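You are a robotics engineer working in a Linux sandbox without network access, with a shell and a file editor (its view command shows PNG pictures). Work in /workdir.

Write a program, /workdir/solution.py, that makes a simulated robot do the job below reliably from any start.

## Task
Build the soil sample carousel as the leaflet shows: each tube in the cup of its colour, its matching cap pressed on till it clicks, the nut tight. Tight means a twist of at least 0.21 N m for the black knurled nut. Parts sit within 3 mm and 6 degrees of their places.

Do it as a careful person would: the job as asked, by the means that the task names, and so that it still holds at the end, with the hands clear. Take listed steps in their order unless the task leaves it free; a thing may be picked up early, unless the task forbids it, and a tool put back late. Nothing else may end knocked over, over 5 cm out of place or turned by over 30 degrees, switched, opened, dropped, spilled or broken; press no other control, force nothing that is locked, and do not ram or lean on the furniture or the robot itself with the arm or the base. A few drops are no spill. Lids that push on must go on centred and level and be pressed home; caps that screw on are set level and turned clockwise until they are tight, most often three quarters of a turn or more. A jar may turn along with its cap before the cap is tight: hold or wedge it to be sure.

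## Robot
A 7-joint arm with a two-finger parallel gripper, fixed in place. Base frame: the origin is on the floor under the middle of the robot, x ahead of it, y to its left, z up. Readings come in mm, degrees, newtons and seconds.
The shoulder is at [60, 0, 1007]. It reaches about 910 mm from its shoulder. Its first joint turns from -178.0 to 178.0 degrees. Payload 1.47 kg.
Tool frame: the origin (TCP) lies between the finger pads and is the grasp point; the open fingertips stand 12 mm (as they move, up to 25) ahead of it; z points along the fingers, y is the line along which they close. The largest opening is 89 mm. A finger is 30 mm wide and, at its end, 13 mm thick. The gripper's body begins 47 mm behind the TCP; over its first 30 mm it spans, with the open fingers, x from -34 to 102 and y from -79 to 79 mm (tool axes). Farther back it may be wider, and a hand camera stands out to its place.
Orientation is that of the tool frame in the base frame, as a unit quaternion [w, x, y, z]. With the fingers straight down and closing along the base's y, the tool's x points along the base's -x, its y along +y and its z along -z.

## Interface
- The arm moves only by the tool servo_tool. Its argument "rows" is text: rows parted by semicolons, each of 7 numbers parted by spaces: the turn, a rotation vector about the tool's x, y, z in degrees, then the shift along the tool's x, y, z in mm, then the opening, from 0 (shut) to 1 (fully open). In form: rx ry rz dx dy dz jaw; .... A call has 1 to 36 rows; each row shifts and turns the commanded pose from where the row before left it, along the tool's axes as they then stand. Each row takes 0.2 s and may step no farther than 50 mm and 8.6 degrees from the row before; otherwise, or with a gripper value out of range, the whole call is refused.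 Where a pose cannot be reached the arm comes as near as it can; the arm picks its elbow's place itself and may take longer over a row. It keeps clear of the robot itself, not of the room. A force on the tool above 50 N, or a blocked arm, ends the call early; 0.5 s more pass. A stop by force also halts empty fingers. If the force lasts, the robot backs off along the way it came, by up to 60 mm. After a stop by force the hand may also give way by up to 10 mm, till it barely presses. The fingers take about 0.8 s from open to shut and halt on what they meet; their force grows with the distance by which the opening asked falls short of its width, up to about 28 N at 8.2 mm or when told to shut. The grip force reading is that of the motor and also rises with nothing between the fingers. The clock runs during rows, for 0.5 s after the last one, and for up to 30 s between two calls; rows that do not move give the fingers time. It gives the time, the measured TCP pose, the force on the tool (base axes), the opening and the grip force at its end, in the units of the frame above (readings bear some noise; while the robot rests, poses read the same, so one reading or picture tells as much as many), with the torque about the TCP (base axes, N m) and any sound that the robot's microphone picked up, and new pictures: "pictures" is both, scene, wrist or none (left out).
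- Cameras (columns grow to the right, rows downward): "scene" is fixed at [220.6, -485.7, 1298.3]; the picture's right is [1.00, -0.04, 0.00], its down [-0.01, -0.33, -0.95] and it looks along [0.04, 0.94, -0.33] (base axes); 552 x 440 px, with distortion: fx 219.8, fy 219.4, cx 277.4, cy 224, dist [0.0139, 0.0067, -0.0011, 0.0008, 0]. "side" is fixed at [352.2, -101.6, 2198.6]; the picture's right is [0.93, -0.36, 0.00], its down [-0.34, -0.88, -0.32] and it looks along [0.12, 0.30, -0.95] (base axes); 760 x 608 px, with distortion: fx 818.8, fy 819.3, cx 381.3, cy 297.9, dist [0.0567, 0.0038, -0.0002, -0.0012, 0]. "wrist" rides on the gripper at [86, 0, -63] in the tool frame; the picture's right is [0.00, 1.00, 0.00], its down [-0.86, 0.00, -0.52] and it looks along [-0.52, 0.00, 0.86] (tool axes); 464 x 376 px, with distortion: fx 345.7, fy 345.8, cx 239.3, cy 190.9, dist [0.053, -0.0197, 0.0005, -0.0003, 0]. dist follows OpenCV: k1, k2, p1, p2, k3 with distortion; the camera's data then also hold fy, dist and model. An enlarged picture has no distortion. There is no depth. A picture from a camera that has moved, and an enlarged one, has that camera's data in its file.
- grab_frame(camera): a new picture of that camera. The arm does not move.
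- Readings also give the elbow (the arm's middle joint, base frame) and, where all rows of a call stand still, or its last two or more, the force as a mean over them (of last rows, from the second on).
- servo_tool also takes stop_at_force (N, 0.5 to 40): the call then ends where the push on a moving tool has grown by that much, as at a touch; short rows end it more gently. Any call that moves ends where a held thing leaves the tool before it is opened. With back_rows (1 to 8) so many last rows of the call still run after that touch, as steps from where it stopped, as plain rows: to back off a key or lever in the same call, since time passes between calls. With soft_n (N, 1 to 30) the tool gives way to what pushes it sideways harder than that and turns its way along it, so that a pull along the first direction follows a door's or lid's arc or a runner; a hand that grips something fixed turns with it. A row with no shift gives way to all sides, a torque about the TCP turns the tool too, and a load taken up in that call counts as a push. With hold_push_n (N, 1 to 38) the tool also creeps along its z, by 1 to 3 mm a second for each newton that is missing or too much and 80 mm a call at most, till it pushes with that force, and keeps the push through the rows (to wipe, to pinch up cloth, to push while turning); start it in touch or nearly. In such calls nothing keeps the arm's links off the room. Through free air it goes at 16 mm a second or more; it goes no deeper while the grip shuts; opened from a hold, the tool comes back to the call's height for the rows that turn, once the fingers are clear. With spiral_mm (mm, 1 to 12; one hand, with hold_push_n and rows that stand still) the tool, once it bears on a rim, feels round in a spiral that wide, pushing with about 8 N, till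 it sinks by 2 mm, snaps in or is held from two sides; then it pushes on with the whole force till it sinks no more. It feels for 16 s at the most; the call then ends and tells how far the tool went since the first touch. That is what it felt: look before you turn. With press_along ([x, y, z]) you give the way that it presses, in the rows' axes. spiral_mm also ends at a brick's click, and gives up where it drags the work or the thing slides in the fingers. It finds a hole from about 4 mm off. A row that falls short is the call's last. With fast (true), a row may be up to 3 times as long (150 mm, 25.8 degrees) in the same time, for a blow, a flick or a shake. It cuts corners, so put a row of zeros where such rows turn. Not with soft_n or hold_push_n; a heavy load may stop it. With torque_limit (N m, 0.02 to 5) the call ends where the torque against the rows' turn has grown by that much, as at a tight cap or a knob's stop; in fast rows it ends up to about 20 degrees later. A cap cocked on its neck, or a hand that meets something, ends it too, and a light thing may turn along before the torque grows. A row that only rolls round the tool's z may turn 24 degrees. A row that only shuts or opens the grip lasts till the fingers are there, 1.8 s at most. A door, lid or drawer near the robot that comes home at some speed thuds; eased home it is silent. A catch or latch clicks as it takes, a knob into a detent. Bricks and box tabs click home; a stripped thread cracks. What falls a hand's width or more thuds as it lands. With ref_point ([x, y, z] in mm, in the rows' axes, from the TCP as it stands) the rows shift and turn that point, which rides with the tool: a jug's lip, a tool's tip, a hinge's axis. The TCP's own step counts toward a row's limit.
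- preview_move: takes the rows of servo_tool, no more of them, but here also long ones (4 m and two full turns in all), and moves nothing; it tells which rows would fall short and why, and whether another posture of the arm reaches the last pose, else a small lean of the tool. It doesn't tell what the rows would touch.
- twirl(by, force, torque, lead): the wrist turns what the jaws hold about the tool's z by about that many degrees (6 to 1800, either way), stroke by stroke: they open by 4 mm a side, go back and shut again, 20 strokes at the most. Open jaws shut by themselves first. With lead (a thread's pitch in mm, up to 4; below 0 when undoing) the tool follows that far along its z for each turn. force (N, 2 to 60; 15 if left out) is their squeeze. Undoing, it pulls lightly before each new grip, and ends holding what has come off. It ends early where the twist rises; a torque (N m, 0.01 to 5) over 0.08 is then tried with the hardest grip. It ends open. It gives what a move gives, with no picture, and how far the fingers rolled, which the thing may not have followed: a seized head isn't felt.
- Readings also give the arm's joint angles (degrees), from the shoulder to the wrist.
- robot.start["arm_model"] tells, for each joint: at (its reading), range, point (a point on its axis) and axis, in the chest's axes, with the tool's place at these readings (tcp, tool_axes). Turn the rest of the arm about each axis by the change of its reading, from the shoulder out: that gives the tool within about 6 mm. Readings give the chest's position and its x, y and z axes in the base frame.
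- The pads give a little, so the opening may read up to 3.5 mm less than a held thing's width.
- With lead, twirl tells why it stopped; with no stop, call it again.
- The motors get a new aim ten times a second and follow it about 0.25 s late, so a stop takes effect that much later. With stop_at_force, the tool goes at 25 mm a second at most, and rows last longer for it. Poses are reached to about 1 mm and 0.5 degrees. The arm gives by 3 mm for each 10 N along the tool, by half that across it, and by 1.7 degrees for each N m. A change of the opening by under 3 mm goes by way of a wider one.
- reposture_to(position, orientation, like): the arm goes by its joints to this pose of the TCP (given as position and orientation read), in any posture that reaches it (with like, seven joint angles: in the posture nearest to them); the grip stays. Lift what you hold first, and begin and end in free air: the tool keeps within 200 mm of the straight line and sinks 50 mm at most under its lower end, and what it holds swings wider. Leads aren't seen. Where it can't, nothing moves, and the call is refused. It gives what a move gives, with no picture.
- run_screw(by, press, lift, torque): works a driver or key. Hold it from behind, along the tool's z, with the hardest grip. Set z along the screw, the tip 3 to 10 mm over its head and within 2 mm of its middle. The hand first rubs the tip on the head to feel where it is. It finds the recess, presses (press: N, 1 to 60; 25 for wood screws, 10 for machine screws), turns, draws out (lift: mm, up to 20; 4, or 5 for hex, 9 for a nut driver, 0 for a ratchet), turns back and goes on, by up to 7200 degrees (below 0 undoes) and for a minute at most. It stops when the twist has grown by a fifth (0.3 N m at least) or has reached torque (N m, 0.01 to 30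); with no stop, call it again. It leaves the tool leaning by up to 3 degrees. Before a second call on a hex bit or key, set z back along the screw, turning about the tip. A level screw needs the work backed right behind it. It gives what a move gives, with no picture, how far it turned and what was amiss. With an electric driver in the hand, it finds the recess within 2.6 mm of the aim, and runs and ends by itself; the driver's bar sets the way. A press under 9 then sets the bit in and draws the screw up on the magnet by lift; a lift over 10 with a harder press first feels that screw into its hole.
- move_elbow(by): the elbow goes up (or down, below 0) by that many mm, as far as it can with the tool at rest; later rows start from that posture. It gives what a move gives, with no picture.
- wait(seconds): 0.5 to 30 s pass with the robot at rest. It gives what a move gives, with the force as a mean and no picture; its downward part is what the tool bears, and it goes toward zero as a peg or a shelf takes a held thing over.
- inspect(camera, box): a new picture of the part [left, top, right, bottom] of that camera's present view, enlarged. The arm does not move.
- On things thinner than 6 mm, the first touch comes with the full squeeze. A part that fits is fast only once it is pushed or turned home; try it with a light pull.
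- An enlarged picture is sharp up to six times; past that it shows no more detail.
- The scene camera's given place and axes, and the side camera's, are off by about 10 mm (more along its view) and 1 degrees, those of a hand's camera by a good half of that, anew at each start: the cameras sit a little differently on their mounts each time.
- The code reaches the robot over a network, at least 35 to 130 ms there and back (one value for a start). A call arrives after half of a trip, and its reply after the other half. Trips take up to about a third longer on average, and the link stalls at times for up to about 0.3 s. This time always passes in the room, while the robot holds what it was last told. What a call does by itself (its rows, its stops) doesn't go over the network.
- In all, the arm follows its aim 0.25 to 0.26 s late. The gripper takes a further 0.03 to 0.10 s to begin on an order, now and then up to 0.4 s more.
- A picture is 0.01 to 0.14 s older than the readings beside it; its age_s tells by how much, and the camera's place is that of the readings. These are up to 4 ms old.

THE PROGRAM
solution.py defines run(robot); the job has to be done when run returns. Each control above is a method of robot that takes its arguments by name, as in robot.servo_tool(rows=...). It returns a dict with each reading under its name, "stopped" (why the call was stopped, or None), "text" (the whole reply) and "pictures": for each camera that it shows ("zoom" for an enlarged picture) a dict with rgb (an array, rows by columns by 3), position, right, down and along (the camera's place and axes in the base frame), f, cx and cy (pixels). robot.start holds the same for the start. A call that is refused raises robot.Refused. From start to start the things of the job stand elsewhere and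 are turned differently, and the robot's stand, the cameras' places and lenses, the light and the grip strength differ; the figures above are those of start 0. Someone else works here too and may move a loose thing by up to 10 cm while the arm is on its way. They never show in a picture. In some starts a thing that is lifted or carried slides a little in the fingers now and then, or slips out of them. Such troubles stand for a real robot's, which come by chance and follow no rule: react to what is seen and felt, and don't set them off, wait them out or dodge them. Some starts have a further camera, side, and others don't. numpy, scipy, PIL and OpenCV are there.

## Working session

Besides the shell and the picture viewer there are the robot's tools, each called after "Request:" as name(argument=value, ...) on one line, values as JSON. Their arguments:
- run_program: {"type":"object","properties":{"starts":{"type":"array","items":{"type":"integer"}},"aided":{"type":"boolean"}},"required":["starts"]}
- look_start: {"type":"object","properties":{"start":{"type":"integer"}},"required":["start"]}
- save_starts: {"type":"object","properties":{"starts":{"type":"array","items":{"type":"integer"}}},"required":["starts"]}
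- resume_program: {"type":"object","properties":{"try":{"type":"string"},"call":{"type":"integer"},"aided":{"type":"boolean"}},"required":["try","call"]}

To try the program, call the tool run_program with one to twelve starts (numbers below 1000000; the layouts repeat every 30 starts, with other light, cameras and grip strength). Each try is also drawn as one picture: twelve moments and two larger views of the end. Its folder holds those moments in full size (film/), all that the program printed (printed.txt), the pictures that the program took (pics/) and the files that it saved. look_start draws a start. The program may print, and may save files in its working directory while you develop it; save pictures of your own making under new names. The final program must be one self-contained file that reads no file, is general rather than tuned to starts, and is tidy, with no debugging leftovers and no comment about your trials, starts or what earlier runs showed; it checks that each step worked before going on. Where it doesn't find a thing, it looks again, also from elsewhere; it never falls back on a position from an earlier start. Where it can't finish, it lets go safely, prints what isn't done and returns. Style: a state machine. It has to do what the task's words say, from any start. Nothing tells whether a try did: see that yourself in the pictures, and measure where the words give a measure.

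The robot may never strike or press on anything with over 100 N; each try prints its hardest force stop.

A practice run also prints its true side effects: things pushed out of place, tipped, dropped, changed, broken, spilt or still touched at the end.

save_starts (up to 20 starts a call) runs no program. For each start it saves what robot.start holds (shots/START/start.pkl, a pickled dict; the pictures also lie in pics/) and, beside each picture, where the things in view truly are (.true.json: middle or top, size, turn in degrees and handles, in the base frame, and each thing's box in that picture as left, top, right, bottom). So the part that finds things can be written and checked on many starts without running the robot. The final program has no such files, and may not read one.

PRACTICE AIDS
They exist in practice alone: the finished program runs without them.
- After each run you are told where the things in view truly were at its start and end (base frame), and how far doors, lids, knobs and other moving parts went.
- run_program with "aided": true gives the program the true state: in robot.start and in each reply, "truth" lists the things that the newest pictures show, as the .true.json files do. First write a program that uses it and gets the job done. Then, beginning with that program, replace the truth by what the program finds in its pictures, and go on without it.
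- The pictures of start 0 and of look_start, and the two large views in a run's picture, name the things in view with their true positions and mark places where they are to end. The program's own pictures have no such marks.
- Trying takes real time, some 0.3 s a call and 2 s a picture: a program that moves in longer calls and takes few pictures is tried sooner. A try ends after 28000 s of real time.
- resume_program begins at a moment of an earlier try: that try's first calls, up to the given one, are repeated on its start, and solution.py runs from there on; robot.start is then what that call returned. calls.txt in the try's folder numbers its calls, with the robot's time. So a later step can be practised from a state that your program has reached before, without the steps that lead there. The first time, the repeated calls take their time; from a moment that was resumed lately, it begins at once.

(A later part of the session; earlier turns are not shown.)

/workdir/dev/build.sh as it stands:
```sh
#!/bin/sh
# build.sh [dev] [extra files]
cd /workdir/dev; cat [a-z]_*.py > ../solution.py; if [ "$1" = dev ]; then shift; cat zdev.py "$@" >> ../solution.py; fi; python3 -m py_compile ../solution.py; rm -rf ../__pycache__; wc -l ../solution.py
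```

```bash
cd /workdir/dev && cat e_scene.py f_plan.py
```

```text
# ---------------------------------------------------------------------------------------------
# The scene: where the things are, as far as the pictures tell
# ---------------------------------------------------------------------------------------------

CELL = 8.0


def showing(views, point):
    return [view for view in views if view.project(point)[1]]


def seated(shape, pose, place):
    """Whether a part is where it belongs."""
    turned = abs(wrap(yaw_of(pose) - yaw_of(place))) * (shape.symmetry > 0)
    off = shape.middle(pose) - shape.middle(place)
    return norm(off[:2]) < 3.5 and abs(off[2]) < 2 and turned < 5 and lean_of(pose) < 5


class Scene:
    def __init__(self, shoulder):
        self.shoulder = shoulder
        self.base = Thing("base", base_shape())
        self.parts = make_parts()
        self.clutter = np.zeros((0, 3))     # points of the things that are no part of the kit
        self.floor_space = np.zeros((0, 3))  # x, y and the distance to where the bare table ends

    @property
    def table(self):
        return self.base.pose[2, 3]

    @property
    def spindle(self):
        return self.base.pose[:2, 3]

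    def named(self, name):
        return next(part for part in self.parts if part.name == name)

    def place_of(self, part):
        return self.base.pose @ part.seat

    def others(self, *left_out):
        return [(thing.shape, thing.pose) for thing in (self.base, *self.parts)
                if thing.pose is not None and thing not in left_out]

    def obstacles(self, *left_out):
        return np.vstack([self.clutter, *(apply(pose, shape.hull) for shape, pose in self.others(*left_out))])

    def carousel(self):
        """Points of the carousel as it will be."""
        return np.vstack([apply(self.base.pose, self.base.shape.hull),
                          *(apply(self.place_of(part), part.shape.hull) for part in self.parts)])

    def find_base(self, views, cloud):
        """Seeks the base under whatever stands about as high as its motor."""
        shape = self.base.shape
        cloud = cloud[norm(cloud[:, :2] - self.shoulder[:2]) > 250]
        counts, levels = np.histogram(cloud[:, 2], self.shoulder[2] + np.arange(-500, 0, 2.0))
        level = levels[gaussian_filter1d(counts * 1.0, 2).argmax()]
        tops = np.unique(np.rint(cloud[abs(cloud[:, 2] - level - 42) < 12, :2] / 6), axis=0) * 6
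        grid = self.shoulder[:2] + np.mgrid[-720:721:5, -720:721:5].reshape(2, -1).T
        grid = grid[cKDTree(tops).query_ball_point(grid, 40, return_length=True) > 20]
        feet = np.c_[grid, np.full(len(grid), level - 6)]
        candidates = []
        for view in views:
            poses = resting_poses(shape, STANDING, feet[view.project(feet)[1]] + UP * shape.height / 2)
            candidates += [(merit, pose, view) for merit, pose in best_poses(shape, poses, [view], 2)]
        sightings = [judge(shape, adjust(shape, pose, [view], resting_slack(pose, 8)), [view])
                     for _, pose, view in sorted(candidates, key=lambda candidate: -candidate[0])[:6]]
        best = max(sightings, key=lambda sighting: sighting.tally, default=None)
        self.base.pose = best.pose if best and best.good else None

    def base_in(self, view):
        """Where one picture shows the base, were the camera mounted as it is taken to be."""
        shape, pose = self.base.shape, self.base.pose
        shifts = np.mgrid[-30:31:3, -30:31:3, -12:13:6].reshape(3, -1).T
        poses = np.tile(pose, (len(shifts), 1, 1))
        poses[:, :3, 3] += shifts
        start = poses[pooled(edge_support, shape, poses, [view], 25).argmax()]
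        return adjust(shape, start, [view], (8, 8, 8, 1, 1, 3))

    def calibrate(self, views):
        """Fits the base and the camera's mount to pictures from many sides; gives the support."""
        shape = self.base.shape
        pairs = [(view, self.base_in(view)) for view in views]
        pairs = [(view, pose) for view, pose in pairs if judge(shape, pose, [view]).good]
        if len(pairs) < 6:
            return Sighting(self.base.pose, 0, 0, 0)
        views, starts = map(list, zip(*pairs))
        pose = adjust(shape, self.base.pose, views, (20, 20, 20, 0, 0, 5), calibrate=True, starts=starts,
                      reaches=(1, 1.5, 1, 0.7, 0.7))
        sighting = judge(shape, pose, views)
        self.base.pose, sighting.mark = turn_to_mark(shape, pose, views)
        return sighting

    def learn_ground(self, views):
        """Takes the table's colour, about the base, as the measure of all colours."""
        ring = np.vstack([around(r, self.table, 90, self.spindle)[0] for r in range(110, 230, 15)])
        samples = np.vstack([view.read(view.rgb, ring)[0][view.shows(ring, [])] for view in views]) * 1.0
        pale = samples[np.ptp(samples, axis=1) < 0.35 * samples.max(1)]
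        views[0].camera.ground = np.median(pale / pale.mean(1, keepdims=True), axis=0) * np.median(pale)

    def sight(self, part, guess, views):
        """Fits a part that rests somewhere, and settles which end of it is which."""
        shape, others = part.shape, self.others(part)
        views = showing(views, shape.middle(guess))
        if not views:
            return Sighting(guess, 0, 0, 0)

        def fit(start, reaches):
            pose = adjust(shape, start, views, resting_slack(start), others, reaches=reaches)
            above = shape.middle(pose)[2] - shape.height / 2 - self.table
            if posture_of(pose) != LYING and above < 3:
                pose = adjust(shape, frame(-above * UP) @ pose, views, resting_slack(pose, 0), others,
                              reaches=(1.5, 0.7))
            return judge(shape, pose, views, others)

        sighting = fit(guess, (4, 2, 1))
        if INVERTED in shape.postures and sighting.merit > 0.8:
            flipped = sighting.pose @ frame(UP * shape.bodies[0, 4:].sum(), np.diag([1.0, -1, -1]))
            sighting = max(sighting, fit(flipped, (1.5, 1)), key=lambda option: option.tally)
        if shape.symmetry > 1 and sighting.good:
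            sighting.pose, sighting.mark = turn_to_mark(shape, sighting.pose, views, others)
        return sighting

    def search(self, part, views, levels=(0,), postures=(STANDING, LYING)):
        """Seeks a part all over some pictures, at rest on levels above the table; the best first."""
        shape, candidates = part.shape, []
        taken = cKDTree(np.vstack([apply(pose, other.hull) for other, pose in self.others(part)]))
        for view, level, posture in product(views[::1 + (len(views) > 8)], levels, set(postures) & set(shape.postures)):
            rest = shape.radius if posture == LYING else shape.height / 2
            places = coloured_places(shape, view, self.table + level + rest + 2)
            poses = resting_poses(shape, posture, places[norm(places[:, :2] - self.shoulder[:2]) < 950])
            for share in (0.15, 0.5):
                core = poses[:, :3, 3] + share * shape.height * poses[:, :3, 2]
                poses = poses[taken.query(core, distance_upper_bound=9)[0] > 9]
            colour = pooled(colour_support, shape, poses, [view], 1)
            candidates.append(poses[np.argsort(-colour)[:min(250, (colour > 0.2).sum())]])
        sightings = [self.sight(part, pose, views)
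                     for _, pose in best_poses(shape, np.concatenate(candidates), views, 3)]
        return sorted(sightings, key=lambda sighting: -sighting.merit)

    def find(self, part, views):
        """Where a loose part is, or None: the likely ways to rest are tried first."""
        usual = (STANDING, LYING) if "tube" in part.name else (STANDING,)
        sightings = []
        for levels, postures in (((0,), usual), ((0,), (LYING,)), ((25, 50), (STANDING, LYING))):
            if set(postures) & set(part.shape.postures):
                sightings += [sighting for sighting in self.search(part, views, levels, postures) if sighting.good]
            if any(sighting.merit > 1.35 for sighting in sightings):
                break
        return max(sightings, key=lambda sighting: sighting.merit).pose if sightings else None

    def map_clutter(self, cloud):
        """Keeps, of the points above the table, the solid clumps that are no part of the kit."""
        cloud = cloud[(cloud[:, 2] > self.table + 6) & (norm(cloud[:, :2] - self.shoulder[:2]) < 1150)]
        cloud = cloud[norm(cloud[:, :2] - self.spindle) > 75]
        cloud = cloud[cKDTree(self.obstacles()).query(cloud)[0] > 12]
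        cells, which, counts = np.unique(np.rint(cloud / CELL), axis=0, return_inverse=True, return_counts=True)
        points = np.stack([np.bincount(which.ravel(), axis) for axis in cloud.T], 1) / counts[:, None]
        points = points[counts >= 4]
        tree = cKDTree(points)
        _, clumps = connected_components(tree.sparse_distance_matrix(tree, 2 * CELL))
        self.clutter = points[np.bincount(clumps)[clumps] >= 20]

    def map_table(self, views):
        """Finds how far the table reaches about each point of it."""
        steps = np.arange(-900, 901, CELL)
        grid = np.stack(np.meshgrid(self.shoulder[0] + steps, self.shoulder[1] + steps, [self.table]), -1)
        points = grid.reshape(-1, 3)
        bare = cKDTree(self.obstacles()[len(self.clutter):, :2]).query(points[:, :2])[0] < 2 * CELL
        for view in views:
            colour, inside = view.read(cv2.GaussianBlur(view.rgb, (0, 0), 1.5) / view.camera.ground, points)
            bare |= inside & (np.ptp(colour, axis=1) < 0.15 * colour.max(1)) & (colour.mean(1) > 0.5)
        bare = binary_fill_holes(bare.reshape(grid.shape[:2]))
        room = CELL * cv2.distanceTransform(np.uint8(bare), cv2.DIST_L2, 5).ravel()
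        self.floor_space = np.c_[points[:, :2], room][room > 0]


# ---------------------------------------------------------------------------------------------
# Planning. A hold is the pose of a part in the tool frame.
# ---------------------------------------------------------------------------------------------

HAND_BOXES = np.array([[[-36, -56, -170], [36, 56, -47]],       # body
                       [[-10, -79, -90], [10, 79, -45]],        # knuckles
                       [[-58, -22, -115], [-34, 22, -78]],      # plug
                       [[68, -18, -100], [112, 18, -60]],       # camera
                       [[36, -15, -135], [90, 15, -90]],        # its stalk
                       [[-50, -50, -300], [50, 50, -170]]])     # wrist
PALM = 47.0
HOVER = 90.0
GRIP_PLAY = 10.0
HEADINGS = np.arange(0.0, 360.0, 10.0)
TILTS = (0, -10, 10, -20, 20, -27, 27, -34, -42, -50, -58)
ROOMY = 9.0


def hands_for(hold, origins, headings, slant=0.0):
    """The hand poses that put a held part's origin at a point, its axis at a slant to the vertical."""
    hands = np.zeros((len(headings), 5))
    hands[:, 3], hands[:, 4] = headings, wrap(np.degrees(np.arctan2(-hold[0, 2], -hold[2, 2])) + slant)
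    hands[:, :3] = origins - tool_axes(hands) @ hold[:3, 3]
    return hands


def best_hold(shape, angle, tilts):
    """The hold, at an angle between part and fingers, whose pads cover most of the grip zone.

    At each of the tilts the pads stay off what the part rests on. None if they cover too little.
    """
    tip, axes = fingertip(shape.grip_width), turn([0, 180.0 + angle, 0])
    axis, depths = axes[:, 2], np.linspace(0, shape.grip_depth, 16)
    zone = shape.height - depths if axis[2] <= 0 else shape.bodies[0, 4] + depths
    ends = np.mgrid[-14:14.1:2, 0:1, tip - 6:tip + 8:0.25].reshape(3, -1).T
    origins = ends - zone[-1] * axis
    lines = origins[:, None] + zone[:, None] * axis
    covered = np.minimum(15 - abs(lines[..., 0]), tip - lines[..., 2]).clip(0, 3).mean(1) * shape.grip_depth / 3
    for tilt in tilts:
        up = tool_axes([0, 0, 0, 0, tilt])[2]
        if abs(axis @ up) < 0.5:
            ground = lines.mean(1) @ up - shape.radius
        else:
            ground = origins @ up + min(0, shape.height * (axis @ up)) + shape.flange
        covered[tip * up[2] - 15 * abs(up[0]) < ground + 2.2] = 0
    best = np.argmax(covered + 0.15 * ends[:, 2] - 0.1 * abs(lines[..., 0].mean(1)))
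    return frame(origins[best], axes) if covered[best] > 3 else None


@dataclass
class Errand:
    """One trip with a part: to the carousel, or else to a spot on the table."""

    part: Thing
    pick: np.ndarray
    hold: np.ndarray
    merit: float
    slant: float = 0.0          # of the part when it is set down
    spot: np.ndarray = None
    heading: float = 0.0


class Planner:
    def __init__(self, arm, scene):
        self.arm, self.scene = arm, scene

    def clearance(self, hands, opening, points, load=None):
        """For each hand pose, the least distance of hand, forearm and load from points and table."""
        boxes = np.vstack([HAND_BOXES, finger_boxes(opening)])
        if load is not None:
            boxes = np.vstack([boxes, [[load.min(0), load.max(0)]]])
        middles, halves = boxes.mean(1), np.ptp(boxes, axis=1) / 2
        _, _, wrists, forearms = posture(hands, self.arm.shoulder)
        points = points[norm(points - hands[:, :3].mean(0)) < norm(np.ptp(hands[:, :3], axis=0)) + 520]
        gaps = []
        for hand, axes, wrist, forearm in zip(hands, tool_axes(hands), wrists, forearms):
            lows = hand[2] + middles @ axes[2] - halves @ abs(axes[2])
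            high = points[points[:, 2] > lows.min() - 45]
            local = (high - hand[:3]) @ axes
            local = local[(abs(local[:, 0]) < 160) & (abs(local[:, 1]) < 125)]
            local[:, 1] = abs(local[:, 1])
            near_hand = (abs(local[:, None] - middles) - halves).max(2).min(initial=45)
            links = wrist - np.outer((0, 80, 160), forearm)
            near_arm = norm(high[high[:, 2] > links[:, 2].min() - 105, None] - links).min(initial=105) - 60
            gaps.append(min(near_hand, near_arm, lows[:len(HAND_BOXES)].min() - self.scene.table))
        return np.array(gaps)

    def fitness(self, hands, opening, points):
        """How freely the hand comes down to each pose from its hover; below zero it does not."""
        ease = np.minimum(self.arm.ease(hands), self.arm.ease(raised(hands, HOVER)))
        fitness = np.full(len(hands), -99.0)
        some = np.flatnonzero(ease > 0)
        if len(some):
            gaps = np.min([self.clearance(raised(hands[some], by), opening, points)
                           for by in (0, 0.3 * HOVER, 0.65 * HOVER, HOVER)], axis=0)
            fitness[some] = np.minimum(gaps, 15) * np.clip(0.8 + ease[some] / 200, 0, 1) - 1.5
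        return fitness

    def route(self, goal, opening, part=None, hold=None):
        """The lowest clear way to a hand pose: up and across, and then down."""
        start, shoulder = self.arm.hand, self.arm.shoulder
        points = self.scene.obstacles(part)
        load = None if part is None else apply(hold, part.shape.hull)

        def unwound(hand):
            azimuth = bearing(hand[:3] - shoulder)
            return np.r_[hand[:3], azimuth + (hand[3] - azimuth) % 360, hand[4]]

        def above(hand, z, inward):
            options = np.tile(raised(hand, z - hand[2]), (8, 1))
            options[:, :2] -= np.outer(inward + 25 * np.arange(8), unit((hand[:3] - shoulder)[:2]))
            return options[np.argmax(np.minimum(self.arm.ease(options), 0))]

        start, goal, options = unwound(start), unwound(np.array(goal, float)), []
        for inward, rise in product((0, 90), range(0, 330, 30)):
            first, last = (above(hand, max(start[2], goal[2]) + rise, inward) for hand in (start, goal))
            up, across, down = between(start, first, 30), between(first, last, 45), between(last, goal, 30)
            if self.arm.ease(np.vstack([up, across, down])).min() < min(-6, self.arm.ease(start) - 1):
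                continue
            wide = self.clearance(np.vstack([first, across]), opening, points, load).min()
            narrow = self.clearance(np.vstack([up, down]), opening, points, load).min()
            options.append((min(wide - 22, narrow - 2), min(wide, narrow), np.vstack([up, across]), down))
            if options[-1][0] >= 0:
                break
        _, gap, across, down = max(options, key=lambda option: option[0], default=(0, -99, 0, 0))
        if gap < -3:
            raise Trouble("there is no clear way")
        return across, down

    def picks(self, part, pose, tilt, turns):
        """The ways to grip a part at a tilt, for each turn about the closing line that is to follow."""
        if posture_of(pose) == LYING:
            foot = bearing(-pose[:3, 2])
            sides = [([foot], lean_of(pose)), ([foot + 180], -lean_of(pose))]
        else:
            sides = [(HEADINGS, posture_of(pose))]
        for headings, slant in sides:
            for goal in turns(slant):
                later = wrap(tilt - slant + goal)
                hold = best_hold(part.shape, tilt - slant, (tilt, later)) if -72 < later < 50 else None
                if hold is not None:
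                    yield hands_for(hold, pose[:3, 3], headings, slant), goal

    def errands(self, part, pose, tilts, turns, points, direct=False):
        """The best errand for each tilt, as far as the pick goes; the best first."""
        found = []
        for tilt in tilts:
            for hands, slant in self.picks(part, pose, tilt, turns):
                merit = self.fitness(hands, part.shape.grip_width + GRIP_PLAY, points)
                holds = [np.linalg.inv(tool_frame(hand)) @ pose for hand in hands]
                if direct and part.shape.symmetry:
                    berths = np.vstack([self.berths(part, hold) for hold in holds])
                    merit[self.arm.ease(raised(berths, 150)) < 8] = -99
                for failed in part.failed_grasps:
                    merit *= 1 - 0.4 * (norm(wrap(hands[:, 3:] - failed[3:])) < 25) * (merit > 0)
                best = merit.argmax()
                found.append(Errand(part, hands[best], holds[best], merit[best], slant))
        found = [errand for errand in found if errand.merit > 0]
        return sorted(found, key=lambda errand: 0.06 * abs(errand.pick[4]) - min(errand.merit, ROOMY))

    def direct(self, part, pose, points):
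        """The upright grasp with which a standing part can go straight to its place."""
        if posture_of(pose) != STANDING:
            return None
        return next(iter(self.errands(part, pose, [0], lambda slant: [0], points, direct=True)), None)

    def hemmed_in(self, part):
        """Whether the finished carousel would be in the way of taking a part."""
        if norm(part.pose[:2, 3] - self.scene.spindle) > 250:
            return False
        errand = self.direct(part, part.pose, np.vstack([self.scene.clutter, self.scene.carousel()]))
        return errand is None or errand.merit < 6

    def errand(self, part, shift):
        """What to do with a part next; with shift, it is to go to another spot in any case."""
        points = self.scene.obstacles(part)
        direct = None if shift else self.direct(part, part.pose, points)
        if direct and direct.merit > 3:
            return direct
        for turns in (lambda slant: [LYING, -LYING] if slant == INVERTED else [STANDING],
                      lambda slant: [90.0 * round(slant / 90)]):
            for errand in self.errands(part, part.pose, TILTS, turns, points)[:6]:
                if direct and direct.merit > errand.merit - 1:
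                    return direct
                if self.find_spot(errand):
                    return errand
        if direct is None:
            raise Trouble(f"the {part.name} cannot be taken where it is")
        return direct

    def setting_down(self, errand, spot, headings):
        """The hand poses that set the part of an errand down about a spot."""
        shape, slant = errand.part.shape, np.radians(errand.slant)
        axes = UP * np.cos(slant) - towards(np.array(headings, float)) * np.sin(slant)
        rest = shape.radius if abs(errand.slant) == LYING else shape.height / 2
        origins = np.r_[spot, self.scene.table + rest] - axes * shape.height / 2
        return hands_for(errand.hold, origins, headings, errand.slant)

    def find_spot(self, errand):
        """Gives an errand a free spot on the table from which the part is easy to take again."""
        part, scene = errand.part, self.scene
        extent = max(part.shape.radius, part.shape.height / 2 * (abs(errand.slant) == LYING))
        points = np.vstack([scene.obstacles(part), scene.carousel()])
        spots, room = scene.floor_space[:, :2], scene.floor_space[:, 2] - extent
        gap = cKDTree(points[:, :2]).query(spots)[0] - extent
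        reach = norm(spots - scene.shoulder[:2])
        merit = (np.minimum(gap, 50) + 0.5 * np.minimum(room, 60) - 0.06 * norm(spots - errand.pick[:2])
                 - 0.3 * np.maximum(reach - 620, 0) - 0.3 * np.maximum(400 - reach, 0))
        merit[(gap < 8) | (room < 5) | (reach > 700) | (norm(spots - scene.spindle) < 140)] = -np.inf
        for spot in part.failed_spots:
            merit[norm(spots - spot) < 60] = -np.inf
        options = []
        while len(options) < 10 and np.isfinite(merit.max(initial=-np.inf)):
            spot = spots[merit.argmax()]
            merit[norm(spots - spot) < 50] = -np.inf
            hands = self.setting_down(errand, spot, HEADINGS)
            fitness = self.fitness(hands, part.shape.grip_width + GRIP_PLAY, scene.obstacles(part))
            best, further = fitness.argmax(), ROOMY
            pose = tool_frame(hands[best]) @ errand.hold
            if errand.slant == STANDING and fitness[best] > 0:
                again = self.direct(part, pose, points)
                further = again.merit - 3 if again else -99
            options.append((min(fitness[best], further), spot, hands[best, 3]))
            if options[-1][0] >= ROOMY - 1:
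                break
        fitness, errand.spot, errand.heading = max(options, key=lambda option: option[0], default=(0, None, 0))
        return fitness > 0

    def berths(self, part, hold, place=None):
        """The hand poses that put a held part in its place on the carousel."""
        place = self.scene.place_of(part) if place is None else place
        headings = HEADINGS
        if part.shape.symmetry:
            headings = [yaw_of(place) - yaw_of(tool_frame(hands_for(hold, 0, [0])[0]) @ hold)]
        return hands_for(hold, place[:3, 3], headings)

    def berth(self, part, hold):
        """The best of the berths: in reach, clear of the rest, and with the place in the camera's sight."""
        hands = self.berths(part, hold)
        if len(hands) == 1:
            return hands[0]
        merit = np.minimum(self.arm.ease(raised(hands, 100)), 40) - 0.03 * abs(wrap(hands[:, 3] - self.arm.hand[3]))
        if part.seat[:2, 3].any():
            outward = bearing(self.scene.place_of(part)[:2, 3] - self.scene.spindle)
            merit -= 30 * (abs(wrap(hands[:, 3] - outward)) < 35)
            below = self.scene.named(part.name.replace("cap", "tube"))
            merit += 5 * np.minimum(12, self.clearance(hands, part.shape.grip_width + GRIP_PLAY,
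                                                       self.scene.obstacles(part, below)))
        return hands[merit.argmax()]

    def vantages(self, camera, point, distance, count):
        """Hand poses in free air from which the camera looks at a point from different sides."""
        hands = np.array([camera.hand_facing(point, distance * farther, heading, tilt) for farther in (1, 1.3)
                          for tilt in (0, -15, -55) for heading in HEADINGS[::2]])
        hands = hands[self.arm.ease(hands) > 8]
        hands = hands[self.clearance(hands, FULL_OPENING, self.scene.obstacles()) > 30] if len(hands) else hands
        looks = tool_axes(hands) @ camera.mount[:3, 2]
        merit = -0.002 * norm(hands[:, :3] - point) - 0.001 * abs(wrap(hands[:, 3] - self.arm.hand[3]))
        merit -= 0.4 * behind(hands[:, :3] + tool_axes(hands) @ camera.mount[:3, 3], point + 20 * UP,
                              [(self.scene.base.shape, self.scene.base.pose)])
        chosen = []
        while len(chosen) < min(count, len(hands)):
            chosen.append(merit.argmax())
            merit -= np.maximum(0.6 - norm(looks - looks[chosen[-1]]), 0) * 2
        return hands[chosen]
```

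```bash
cd /workdir/dev && cat g_job.py zdev.py
```

```text
# ---------------------------------------------------------------------------------------------
# The job
# ---------------------------------------------------------------------------------------------

NUT_TWIST = 0.27        # N m, a safe way above the 0.21 that is asked for
THREAD_PITCH = 1.25
THREAD_LENGTH = 8.0
MOST_FAILURES = 8       # for one part

# Arcs of views: azimuths, the camera's distance and height from the shoulder, heading, tilt.
SWEEPS = [[(range(-65, 100, 20), 500, 180, 100, -5), (range(100, -51, -25), 600, 275, 180, -50)],
          [(range(125, -50, -20), 540, 180, 265, -5), (range(-75, 130, 25), 400, 190, 180, -31)]]

# Views of the base: heading against its azimuth, tilt, and the TCP's height over the spindle.
CALIBRATION = [(45, 0, 60), (70, 20, 90), (110, -30, 80), (135, 0, 60), (180, -38, 90), (180, 15, 150),
               (225, 0, 60), (250, -30, 130), (290, 20, 90), (315, 0, 60)]


class State(Enum):
    SURVEY = auto()
    CALIBRATE = auto()
    TAKE_STOCK = auto()
    CHOOSE = auto()
    SEARCH = auto()
    APPROACH = auto()
    GRASP = auto()
    SET_DOWN = auto()
    CARRY = auto()
    ALIGN = auto()
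    INSERT = auto()
    TIGHTEN = auto()
    RELEASE = auto()
    CHECK = auto()
    RECOVER = auto()
    FINISH = auto()
    ABANDON = auto()
    END = auto()


class Job:
    """Each state is the method of its name, and gives the next state."""

    def __init__(self, robot):
        self.robot, self.arm = robot, Arm(robot)
        self.camera = Camera(robot.start["pictures"]["wrist"], self.arm.measured)
        self.scene = Scene(self.arm.shoulder)
        self.planner = Planner(self.arm, self.scene)
        self.sweeps, self.views, self.depths = 0, [], []
        self.calibrated, self.setbacks = False, 0
        self.part = self.errand = self.berth = self.last_seen = None
        self.holding = False

    def run(self):
        state = State.SURVEY
        while state is not State.END:
            try:
                state = getattr(self, state.name.lower())()
            except (Trouble, self.robot.Refused) as trouble:
                print(f"{state.name.lower()}: {trouble}")
                state = State.RECOVER
            except GiveUp as reason:
                print(f"giving up: {reason}")
                state = State.ABANDON

    # -- helpers ----------------------------------------------------------------------------

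    def look(self):
        self.arm.settle()
        picture = self.robot.inspect(camera="wrist", box=self.camera.box)["pictures"]["zoom"]
        return View(picture, self.camera, self.arm.measured, self.arm.opening)

    def cloud(self):
        return np.vstack([apply(view.pose, points) for view, points in self.depths])

    def gripping(self):
        return self.arm.jaw == 0 and -5 < self.arm.opening - self.part.shape.grip_width < 3

    def ensure(self, arrived):
        """After a move: the load has to be there still, and the hand where it was sent."""
        if self.holding and not self.gripping():
            self.holding, self.part.pose = False, None
            self.last_seen = self.arm.measured[:3, 3]
            raise Trouble(f"the {self.part.name} slipped out of the fingers")
        if not arrived:
            raise Trouble(f"a move ended early ({self.arm.reply['stopped']})")

    def travel(self, goal):
        load = (self.part, self.errand.hold) if self.holding else ()
        across, down = self.planner.route(goal, self.arm.opening, *load)
        self.ensure(self.arm.follow(across))
        self.arm.swing(across[-1])
        self.ensure(self.arm.follow(down) if norm(down[-1] - across[-1]) > 0.01 else True)

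    def rise(self, height):
        """Goes straight up, as far towards a height as the arm reaches."""
        goals = [raised(self.arm.hand, by) for by in np.linspace(max(height - self.arm.hand[2], 0), 0, 8)]
        self.ensure(self.arm.line(next((goal for goal in goals if self.arm.ease(goal) > -4), goals[-1])))

    def look_about(self, point, distance, count):
        views = []
        for hand in self.planner.vantages(self.camera, point, distance, count):
            self.travel(hand)
            views.append(self.look())
        return views

    def see_hold(self, view):
        """Fits the part between the fingers, which centre it; False if it does not show there."""
        shape, hold = self.part.shape, self.errand.hold
        axis, closing = view.tool[:3, :3] @ hold[:3, 2], view.tool[:3, 1]
        axes = np.stack([np.cross(closing, axis), closing, axis], 1)
        sightings = []
        for slack, reaches in (((1, 0.1, 0.3, 0, 0.5, 2), (1.5, 1, 0.7)), ((5, 0.3, 5, 0, 8, 8), (6, 4, 2, 1, 0.7))):
            pose = adjust(shape, view.tool @ hold, [view], slack, axes=axes, reaches=reaches)
            sightings.append(judge(shape, pose, [view]))
        steady, slid = sightings
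        sighting = slid if slid.edges > steady.edges + 0.04 else steady
        if sighting.good:
            self.errand.hold = np.linalg.inv(view.tool) @ sighting.pose
        return sighting.good

    def see_fitted(self, part, views, others):
        """Fits a part about its place on the carousel."""
        guess = part.pose if part.fitted else self.scene.place_of(part)
        off_axis = part.seat[:2, 3].any()
        slack = (2, 2, 1.5, 2, 2, 0) if off_axis else (0.4, 0.4, 2, 0, 0, 3)
        return judge(part.shape, adjust(part.shape, guess, views, slack, others, reaches=(3, 2, 1, 0.7)), views, others)

    def height_left(self):
        """How far the held part is above where it is to be let go."""
        return self.arm.measured[2, 3] - self.berth[2]

    # -- states -----------------------------------------------------------------------------

    def survey(self):
        """Takes pairs of pictures all over the table."""
        if self.sweeps == 6:
            raise GiveUp("not everything can be found")
        arm, arcs = self.arm, SWEEPS[self.sweeps % len(SWEEPS)]
        hands = [self.camera.hand_at(arm.shoulder + reach * towards(azimuth) + height * UP, azimuth + heading, tilt)
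                 for azimuths, reach, height, heading, tilt in arcs for azimuth in azimuths]
        self.sweeps, self.views, self.depths = self.sweeps + 1, [], []
        arm.set_opening(FULL_OPENING)
        if self.calibrated:
            self.travel(hands[0])
        for hand in hands:
            if arm.swing(hand):
                first = self.look()
                self.ensure(arm.line(np.r_[hand[:3] + 60 * tool_axes(hand)[:, 1], hand[3:]]))
                self.views += [first, self.look()]
                self.depths.append((first, depth_points(*self.views[-2:])))
        return State.TAKE_STOCK if self.calibrated else State.CALIBRATE

    def calibrate(self):
        """Finds the base, and looks at it from all sides to learn how the camera sits."""
        scene, mount = self.scene, self.camera.mount
        scene.find_base(self.views[::2], self.cloud())
        if scene.base.pose is None:
            return State.SURVEY
        scene.map_clutter(self.cloud())
        tip, views = apply(scene.base.pose, SPINDLE_TIP * UP), []
        for heading, tilt, height in CALIBRATION:
            heading += bearing(tip - scene.shoulder)
            hand = self.camera.hand_facing(tip - 70 * UP, (height + 140) / np.cos(np.radians(tilt + 31)), heading, tilt)
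            hand = np.r_[tip + height * UP, heading, 0] if tilt == 0 else hand
            if self.arm.ease(hand) > 0 and self.planner.clearance(hand[None], FULL_OPENING, scene.obstacles()) > 30:
                self.travel(hand)
                views.append(self.look())
        sighting = scene.calibrate(views + showing(self.views[::2], scene.base.pose[:3, 3]))
        if sighting.edges < 0.65 or sighting.mark < 0.5:
            print("the base does not show clearly")
            self.camera.mount = mount
            return State.SURVEY
        scene.learn_ground(self.views)
        self.calibrated = True
        return State.TAKE_STOCK

    def take_stock(self):
        """Finds the loose parts, the clutter and the bare table in the survey."""
        scene = self.scene
        loose = [part for part in scene.parts if not part.fitted]
        for part in loose:
            part.pose = None
        for part in sorted(loose, key=lambda part: ("tube" in part.name, -part.shape.radius)):
            part.pose = scene.find(part, self.views)
        scene.map_clutter(self.cloud())
        scene.map_table(self.views)
        return State.SURVEY if any(part.pose is None for part in loose) else State.CHOOSE

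    def choose(self):
        """First stands up and clears away what needs it; then takes the parts in their order."""
        loose = [part for part in self.scene.parts if not part.fitted]
        if not loose:
            return State.FINISH
        lost = [part for part in loose if part.pose is None]
        if lost:
            self.part = lost[0]
            return State.SEARCH
        early = []
        if not self.scene.named("cup plate").fitted:
            early = [part for part in loose[1:] if posture_of(part.pose) != STANDING or self.planner.hemmed_in(part)]
        for self.part in sorted(early, key=lambda part: (part.failures, -apply(part.pose, part.shape.hull)[:, 2].max())):
            try:
                self.errand = self.planner.errand(self.part, shift=True)
                return State.APPROACH
            except Trouble:
                continue
        self.part = loose[0]
        self.errand = self.planner.errand(self.part, shift=False)
        return State.APPROACH

    def search(self):
        """Looks about where a part was last, and then all over the table."""
        scene, part = self.scene, self.part
        self.arm.set_opening(FULL_OPENING)
        views = self.look_about(np.r_[self.last_seen[:2], scene.table + 20], 340, 3)
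        part.pose = scene.find(part, views) if views else None
        return State.SURVEY if part.pose is None else State.CHOOSE

    def approach(self):
        """Hovers over the part and sees whether it is still there."""
        errand, part = self.errand, self.part
        hover = raised(errand.pick, HOVER)
        self.travel(np.r_[hover[:4], max(hover[4], -35)])
        self.arm.set_opening(part.shape.grip_width + 40)
        before, sighting = part.pose, self.scene.sight(part, part.pose, [self.look()])
        self.last_seen = before[:3, 3]
        if not sighting.good:
            part.pose = None
            raise Trouble(f"the {part.name} is not where it was")
        part.pose = sighting.pose
        turned = abs(wrap(yaw_of(before) - yaw_of(part.pose))) * (part.shape.symmetry > 0)
        if norm(part.pose[:3, 3] - before[:3, 3]) > 4 or part.pose[:3, 2] @ before[:3, 2] < 0.997 or turned > 6:
            return State.CHOOSE
        errand.pick[:3] += apply(part.pose @ np.linalg.inv(before), errand.pick[:3]) - errand.pick[:3]
        return State.GRASP

    def grasp(self):
        arm, errand, part = self.arm, self.errand, self.part
        arm.set_opening(part.shape.grip_width + GRIP_PLAY)
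        self.ensure(arm.line(raised(errand.pick, HOVER)))
        part.failed_grasps.append(errand.pick)
        arm.feel(errand.pick, 4)
        if arm.measured[2, 3] > errand.pick[2] + 2.5:
            part.pose = None
            raise Trouble(f"the hand met something on its way down to the {part.name}")
        arm.set_opening(0)
        if not self.gripping():
            part.pose = None
            raise Trouble(f"the fingers did not close on the {part.name}")
        part.failed_grasps.pop()
        errand.hold = np.linalg.inv(arm.measured) @ part.pose
        errand.hold[1, 3] = 0
        self.holding = True
        self.rise(errand.pick[2] + HOVER)
        return State.CARRY if errand.spot is None else State.SET_DOWN

    def set_down(self):
        """Puts the part on a free spot of the table."""
        arm, errand, part = self.arm, self.errand, self.part
        if errand.spot is None and not self.planner.find_spot(errand):
            raise GiveUp(f"there is no free spot for the {part.name}")
        self.travel(raised(self.planner.setting_down(errand, errand.spot, [errand.heading])[0], HOVER))
        self.see_hold(self.look())
        hand = self.planner.setting_down(errand, errand.spot, [errand.heading])[0]
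        self.ensure(arm.line(raised(hand, HOVER - 10)))
        arm.feel(raised(hand, -4), 3)
        self.ensure(True)
        if arm.measured[2, 3] > hand[2] + 8:
            part.failed_spots.append(errand.spot)
            errand.spot = None
            raise Trouble("the spot is not free")
        origin = apply(arm.measured, errand.hold[:3, 3])
        part.pose = tool_frame(hand) @ errand.hold
        part.pose[:2, 3] = origin[:2]
        part.pose = levelled(part.pose)
        part.trips += 1
        arm.set_opening(part.shape.grip_width + GRIP_PLAY)
        self.holding = False
        self.rise(hand[2] + HOVER)
        if part.trips > MOST_FAILURES:
            raise GiveUp(f"the {part.name} cannot be brought within reach")
        return State.CHOOSE

    def entry_height(self):
        """How far above its place a part is free of all that it goes over or into."""
        if "cap" in self.part.name:
            return 50.0
        return 60.0 if "tube" in self.part.name else SPINDLE_TIP + 12 - self.part.seat[2, 3]

    def carry(self):
        self.berth = self.planner.berth(self.part, self.errand.hold)
        self.travel(raised(self.berth, self.entry_height()))
        return State.ALIGN

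    def align(self):
        """Sees how the part sits in the fingers and where its place truly is, and lines them up."""
        scene, part, view = self.scene, self.part, self.look()
        self.ensure(True)
        if not self.see_hold(view):
            raise Trouble(f"the {part.name} does not show well between the fingers")
        place = scene.place_of(part)
        if part.seat[:2, 3].any():
            below = scene.named(part.name.replace("cap", "tube") if "cap" in part.name else "guide plate")
            sighting = self.see_fitted(below, [view], [*scene.others(part, below), (part.shape, view.tool @ self.errand.hold)])
            if sighting.good:
                below.pose = sighting.pose
            mouth = below.shape.height * UP if "cap" in part.name else np.r_[part.seat[:2, 3], 0]
            place[:2, 3] = apply(below.pose, mouth)[:2]
        hands = self.planner.berths(part, self.errand.hold, place)
        self.berth = hands[abs(wrap(hands[:, 3] - self.berth[3])).argmin()]
        self.ensure(self.arm.line(raised(self.berth, self.entry_height() - (30 if "cap" in part.name else 4))))
        return State.INSERT

    def insert(self):
        """Lowers the part into its place, feeling for the way in if it catches."""
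        arm, part = self.arm, self.part
        if part.name == "nut":
            self.berth = raised(self.berth, THREAD_LENGTH)
        lowest = self.scene.table + SPINDLE_TIP - PALM + 4
        bears = part.seat[:2, 3].any() or self.berth[2] > lowest
        if not bears:
            self.berth[2] = lowest
        arm.heard = ""

        def home():
            self.ensure(True)
            return self.height_left() < 2.5 and ("cap" not in part.name or "snap" in arm.heard)

        arm.feel(raised(self.berth, -3 * bears), 4)
        if not home():
            arm.press(12 if "cap" in part.name else 7, spiral_mm=3)
        if not home() and part.shape.symmetry:
            arm.press(6, turns=[1] * 6 + [-1] * 12 + [1] * 6)
        if not home():
            raise Trouble(f"the {part.name} stops {self.height_left():.0f} mm short of its place")
        if "cap" in part.name:
            arm.feel(raised(arm.hand, -10), 8)
        return State.TIGHTEN if part.name == "nut" else State.RELEASE

    def tighten(self):
        """Runs the nut down, and then measures the twist that it bears."""
        arm = self.arm
        self.holding, self.part.pose = False, None
        self.last_seen = self.berth[:3]
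        for _ in range(6):
            arm.call("twirl", by=1080, force=15, torque=NUT_TWIST, lead=THREAD_PITCH)
            arm.aim = arm.measured
            if not arm.reply["stopped"]:
                continue
            arm.set_opening(0)
            if not self.gripping():
                raise Trouble("the nut left the spindle")
            twists = []
            while len(twists) < 16 and min(twists[-2:] if len(twists) > 1 else [0]) < NUT_TWIST:
                arm.run_rows([[0, 0, 1.0, 0, 0, 0]])
                twists.append(arm.reply["wrist_torque"][2])
            arm.aim = arm.measured
            if np.sort(twists)[-2:].mean() > 0.9 * NUT_TWIST:
                return State.RELEASE
        raise Trouble("the nut does not get tight")

    def release(self):
        self.arm.set_opening(self.part.shape.grip_width + GRIP_PLAY)
        self.holding = False
        self.part.pose = self.scene.place_of(self.part)
        self.rise(self.scene.table + SPINDLE_TIP + 50)
        return State.CHECK

    def check(self):
        """Sees whether the part sits in its place."""
        scene, part = self.scene, self.part
        place, others = scene.place_of(part), scene.others(part)
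        self.arm.set_opening(FULL_OPENING)
        views = [self.look()]
        for again in (True, False):
            sighting = self.see_fitted(part, views, others)
            if sighting.good and seated(part.shape, sighting.pose, place):
                part.pose, part.fitted = sighting.pose, True
                return State.CHOOSE
            if again:
                views += self.look_about(part.shape.middle(place), 230, 2)
        part.pose, self.last_seen = None, place[:3, 3]
        raise Trouble(f"the {part.name} does not sit in its place")

    def recover(self):
        """Gets clear; a part that is still held is tried again, or set down for a new grip."""
        self.setbacks += 1
        if self.part is not None:
            self.part.failures += 1
        if self.setbacks > 5 * MOST_FAILURES or (self.part is not None and self.part.failures > MOST_FAILURES):
            raise GiveUp("too much has gone wrong")
        if not self.calibrated:
            return State.SURVEY
        if not self.holding and self.arm.opening < self.part.shape.grip_width + 5:
            self.arm.set_opening(self.part.shape.grip_width + GRIP_PLAY)
        self.rise(self.scene.table + SPINDLE_TIP + 120 if norm(self.arm.hand[:2] - self.scene.spindle) < 70
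                  else self.scene.table + 170)
        if not self.holding:
            return State.CHOOSE
        return State.CARRY if self.errand.spot is None and self.part.failures % 3 else State.SET_DOWN

    def finish(self):
        self.rise(self.scene.table + 350)
        print("The carousel is built.")
        return State.END

    def abandon(self):
        print("Not done:", ", ".join(part.name for part in self.scene.parts if not part.fitted))
        return State.END


def run(robot):
    Job(robot).run()


# ======================= development aids (never part of the final build) =======================
import pickle as _pk, time as _tm, traceback as _tb
_LOG=[]; _JOB=[None]; _T0=_tm.time(); _TRUTH={}
def _short(n): return {'brass collar':'collar','white cup plate':'cup plate','grey guide plate':'guide plate','orange star keeper':'star','black knurled nut':'nut'}.get(n,n.replace(' sample tube',' tube').replace(' tube cap',' cap'))
_F=[None]
def _say(*a):
    if _F[0] is None: _F[0]=open('trace.txt','w')
    print(*a,file=_F[0],flush=True)
def _r(x,n=1): return np.round(np.asarray(x,float),n).tolist()
def _snapshot(j):
    sc=j.scene; e=j.errand
    return dict(mount=j.camera.mount,ground=j.camera.ground,base=sc.base.pose,parts=[(p.pose if p.pose is None else p.pose.copy(),p.fitted) for p in sc.parts],part=j.part and j.part.name,hold=e and e.hold.copy(),holding=j.holding,clock=j.arm.reply['clock'])
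def _look(self):
    self.arm.settle(); r=self.robot.inspect(camera='wrist',box=self.camera.box); pic=r['pictures']['zoom']
    T={_short(t['name']):t for t in r.get('truth') or []}; _TRUTH.clear(); _TRUTH.update(T)
    _LOG.append(dict(state=self.state_name,pic={k:v for k,v in pic.items() if k!='rgb'},png=cv2.imencode('.png',pic['rgb'])[1],tool=self.arm.measured,op=self.arm.opening,truth=T,**_snapshot(self)))
    v=View(pic,self.camera,self.arm.measured,self.arm.opening); v.n=len(_LOG)-1; return v
Job.look=_look
def _wrap_state(name):
    f=getattr(Job,name)
    def g(self):
        self.state_name=name; t=_tm.process_time(); n=len(_LOG); res=None
        try:
            res=f(self); return res
        except Exception as ex:
            res=ex; raise
        finally:
            a=self.arm; e=self.errand; x=''
            if name=='choose' and res==State.APPROACH: x='pick %s m%.1f %s'%(_r(e.pick,0),e.merit,'' if e.spot is None else 'spot %s slant %d h%d'%(_r(e.spot,0),e.slant,e.heading))
            if name=='calibrate' and self.scene.base.pose is not None: x='base %s %.2f mount %s'%(_r(self.scene.base.pose[:3,3],2),yaw_of(self.scene.base.pose),_r(self.camera.mount[:3,3],2))
            if name in('insert','tighten'): x='left %.1f heard %s'%(self.height_left(),a.heard[:40])
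            if name=='grasp': x='op %.1f f%.0f'%(a.opening,a.reply['finger_force'])
            if name=='take_stock':
                x='missing %s clutter %d'%([p.name for p in self.scene.parts if p.pose is None],len(self.scene.clutter)); _pk.dump((self.scene.clutter,self.scene.floor_space),open('map.pkl','wb'))
            if name=='check' and self.part.pose is not None: x='off %s yaw %.1f lean %.1f'%(_r(self.part.shape.middle(self.part.pose)-self.part.shape.middle(self.scene.place_of(self.part))),wrap(yaw_of(self.part.pose)-yaw_of(self.scene.base.pose)),lean_of(self.part.pose))
            _say('%4.0f c%d v%d %-9s %-11s cpu%.1f %s%s'%(a.reply['clock'],_CALLS[0],n,name,self.part.name if self.part else '',_tm.process_time()-t,x,'' if isinstance(res,State) else ' !! %r'%res))
    setattr(Job,name,g)
for _s in State:
    if _s is not State.END: _wrap_state(_s.name.lower())
_sight=Scene.sight
def _sight2(self,part,guess,views):
    s=_sight(self,part,guess,views)
    if _JOB[0].state_name=='approach':
        t=_TRUTH.get(part.name); _say('       sight e%.2f c%.2f n%d mark%.1f moved %s lean %.0f'%(s.edges,s.colour,s.count,s.mark,_r(s.pose[:3,3]-guess[:3,3]),lean_of(s.pose)),'err %s %.0f'%(_r(part.shape.middle(s.pose)-t['centre']),wrap(yaw_of(s.pose)-t['yaw']) if part.shape.symmetry else 0) if t else '')
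    return s
Scene.sight=_sight2
_sh=Job.see_hold
def _sh2(self,view):
    h=self.errand.hold; ok=_sh(self,view); g=self.errand.hold; sh=self.part.shape; t=_TRUTH.get(self.part.name); s=judge(sh,view.tool@g,[view])
    _say('       hold ok=%s e%.2f c%.2f d%s rot%s'%(ok,s.edges,s.colour,_r(sh.middle(g)-sh.middle(h),2),_r(Rotation.from_matrix(g[:3,:3]@h[:3,:3].T).as_rotvec(degrees=True))),'err %s tilt %s'%(_r(sh.middle(view.tool@g)-t['centre']),t['tilt']) if t else '')
    return ok
Job.see_hold=_sh2
_sf=Job.see_fitted
def _sf2(self,part,views,others):
    s=_sf(self,part,views,others); _say('       fitted %s e%.2f c%.2f n%d off %s'%(part.name,s.edges,s.colour,s.count,_r(part.shape.middle(s.pose)-part.shape.middle(self.scene.place_of(part))))); return s
Job.see_fitted=_sf2
_cal=Scene.calibrate
def _cal2(self,views):
    s=_cal(self,views); _say('       cal views %d e%.2f mark %.1f'%(len(views),s.edges,s.mark)); return s
Scene.calibrate=_cal2
_press=Arm.press
def _press2(self,force,*a,**k):
    p=self.measured[:3,3]; l=_JOB[0].height_left(); _press(self,force,*a,**k); _say('       PRESS at left %.1f %s %s went %s: %s'%(l,force,list(k),_r(self.measured[:3,3]-p),(self.reply['stopped'] or '')[:70]))
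Arm.press=_press2
_CALLS=[0]
class _Robot:
    def __init__(s,r): s.r=r; s.start=r.start; s.Refused=r.Refused
    def __getattr__(s,n):
        def f(**k):
            _CALLS[0]+=1; r=getattr(s.r,n)(**k)
            st=r.get('stopped')
            if r.get('heard') and 'snap' not in str(r['heard']): _say('       HEARD',r['heard'])
            if (st and 'as much as was asked' not in st and 'spiral_mm' not in k) or 'out of reach' in r['text']: _say('       STOP',n,(st or r['text'][-200:])[:160],r.get('position'))
            if n=='twirl': _say('       twirl',r.get('fingers rolled'),r['position'],r['wrist_torque'])
            return r
        return f
def run(robot):
    j=_JOB[0]=Job(_Robot(robot))
    try: j.run()
    except Exception: _say(_tb.format_exc()); print(_tb.format_exc()[-900:])
    finally: _pk.dump(dict(log=_LOG,end=_snapshot(j),start={k:v for k,v in robot.start.items() if k!='pictures'},wrist=robot.start['pictures']['wrist']),open('log.pkl','wb')); _say('real %.0f cpu %.0f'%(_tm.time()-_T0,_tm.process_time()))
```

```bash
cd /workdir && sh dev/build.sh dev && ls runs | tail -5
```

```text
1830 ../solution.py
013_start2
013_start3
013_start6
013_start8
013_start9
```

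View /workdir/start0/pics/000_side.png

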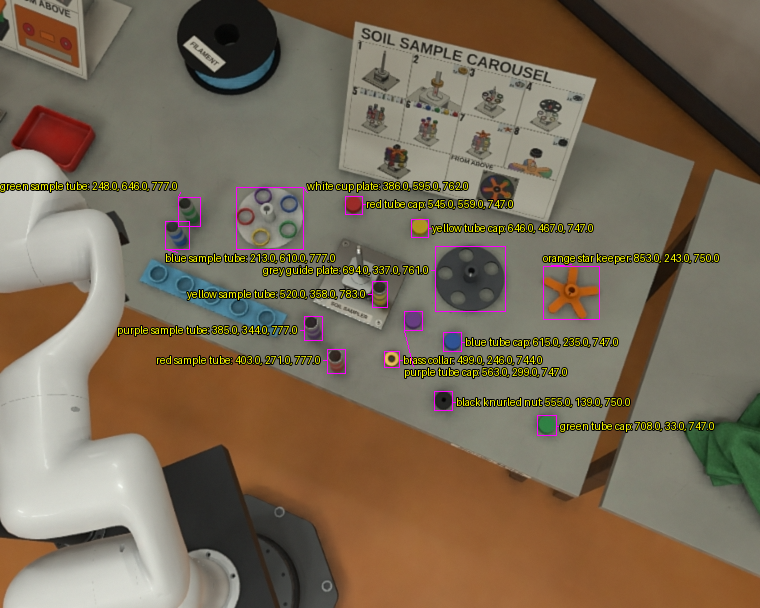

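Request:
run_program(starts=[0], aided=true)

```text
start 0: the program ran to its end; ended at 1355 s after 749 calls; force stops 0; side effects: none; picture: runs/014_start0/film.png
truly, at the start (base frame, mm): brass collar middle [499.0, 246.0, 744.0], turned -73.0 degrees; white cup plate middle [386.0, 595.0, 762.0], turned -112.0 degrees; grey guide plate middle [694.0, 337.0, 761.0], turned -124.0 degrees; orange star keeper middle [853.0, 243.0, 750.0], turned -142.0 degrees; red sample tube middle [403.0, 271.0, 777.0], turned -142.0 degrees; yellow sample tube middle [520.0, 358.0, 783.0], turned 5.0 degrees; green sample tube middle [248.0, 646.0, 777.0], turned -167.0 degrees; blue sample tube middle [213.0, 610.0, 777.0], turned -71.0 degrees; purple sample tube middle [385.0, 344.0, 777.0], turned 92.0 degrees; red tube cap middle [545.0, 559.0, 747.0], turned -15.0 degrees; yellow tube cap middle [646.0, 467.0, 747.0], turned -116.0 degrees; green tube cap middle [708.0, 33.0, 747.0], turned -120.0 degrees; blue tube cap middle [615.0, 235.0, 747.0], turned 176.0 degrees; purple tube cap middle [563.0, 299.0, 747.0], turned -3.0 degrees; black knurled nut middle [555.0, 139.0, 750.0], turned 157.0 degrees
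truly, at the end (base frame, mm): brass collar middle [502.0, 404.0, 796.0], turned -60.0 degrees; white cup plate middle [502.0, 403.0, 823.0], turned -47.0 degrees; grey guide plate middle [502.0, 403.0, 866.0], turned -47.0 degrees; orange star keeper middle [499.0, 400.0, 897.0], turned -45.0 degrees; red sample tube middle [468.0, 372.0, 842.0], turned -54.0 degrees; yellow sample tube middle [522.0, 361.0, 842.0], turned 41.0 degrees; green sample tube middle [548.0, 409.0, 842.0], turned 139.0 degrees; blue sample tube middle [512.0, 448.0, 842.0], turned -133.0 degrees; purple sample tube middle [463.0, 426.0, 842.0], turned 52.0 degrees; red tube cap middle [468.0, 372.0, 879.0], turned -66.0 degrees; yellow tube cap middle [522.0, 361.0, 879.0], turned -20.0 degrees; green tube cap middle [548.0, 409.0, 879.0], turned 25.0 degrees; blue tube cap middle [512.0, 448.0, 879.0], turned -146.0 degrees; purple tube cap middle [463.0, 426.0, 879.0], turned -163.0 degrees; black knurled nut middle [502.0, 403.0, 917.0], turned 161.0 degrees; carousel leaflet middle [771.0, 589.0, 873.0], turned -38.0 degrees
approach: the yellow cap is not where it was
approach: the yellow cap is not where it was
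The carousel is built.
```

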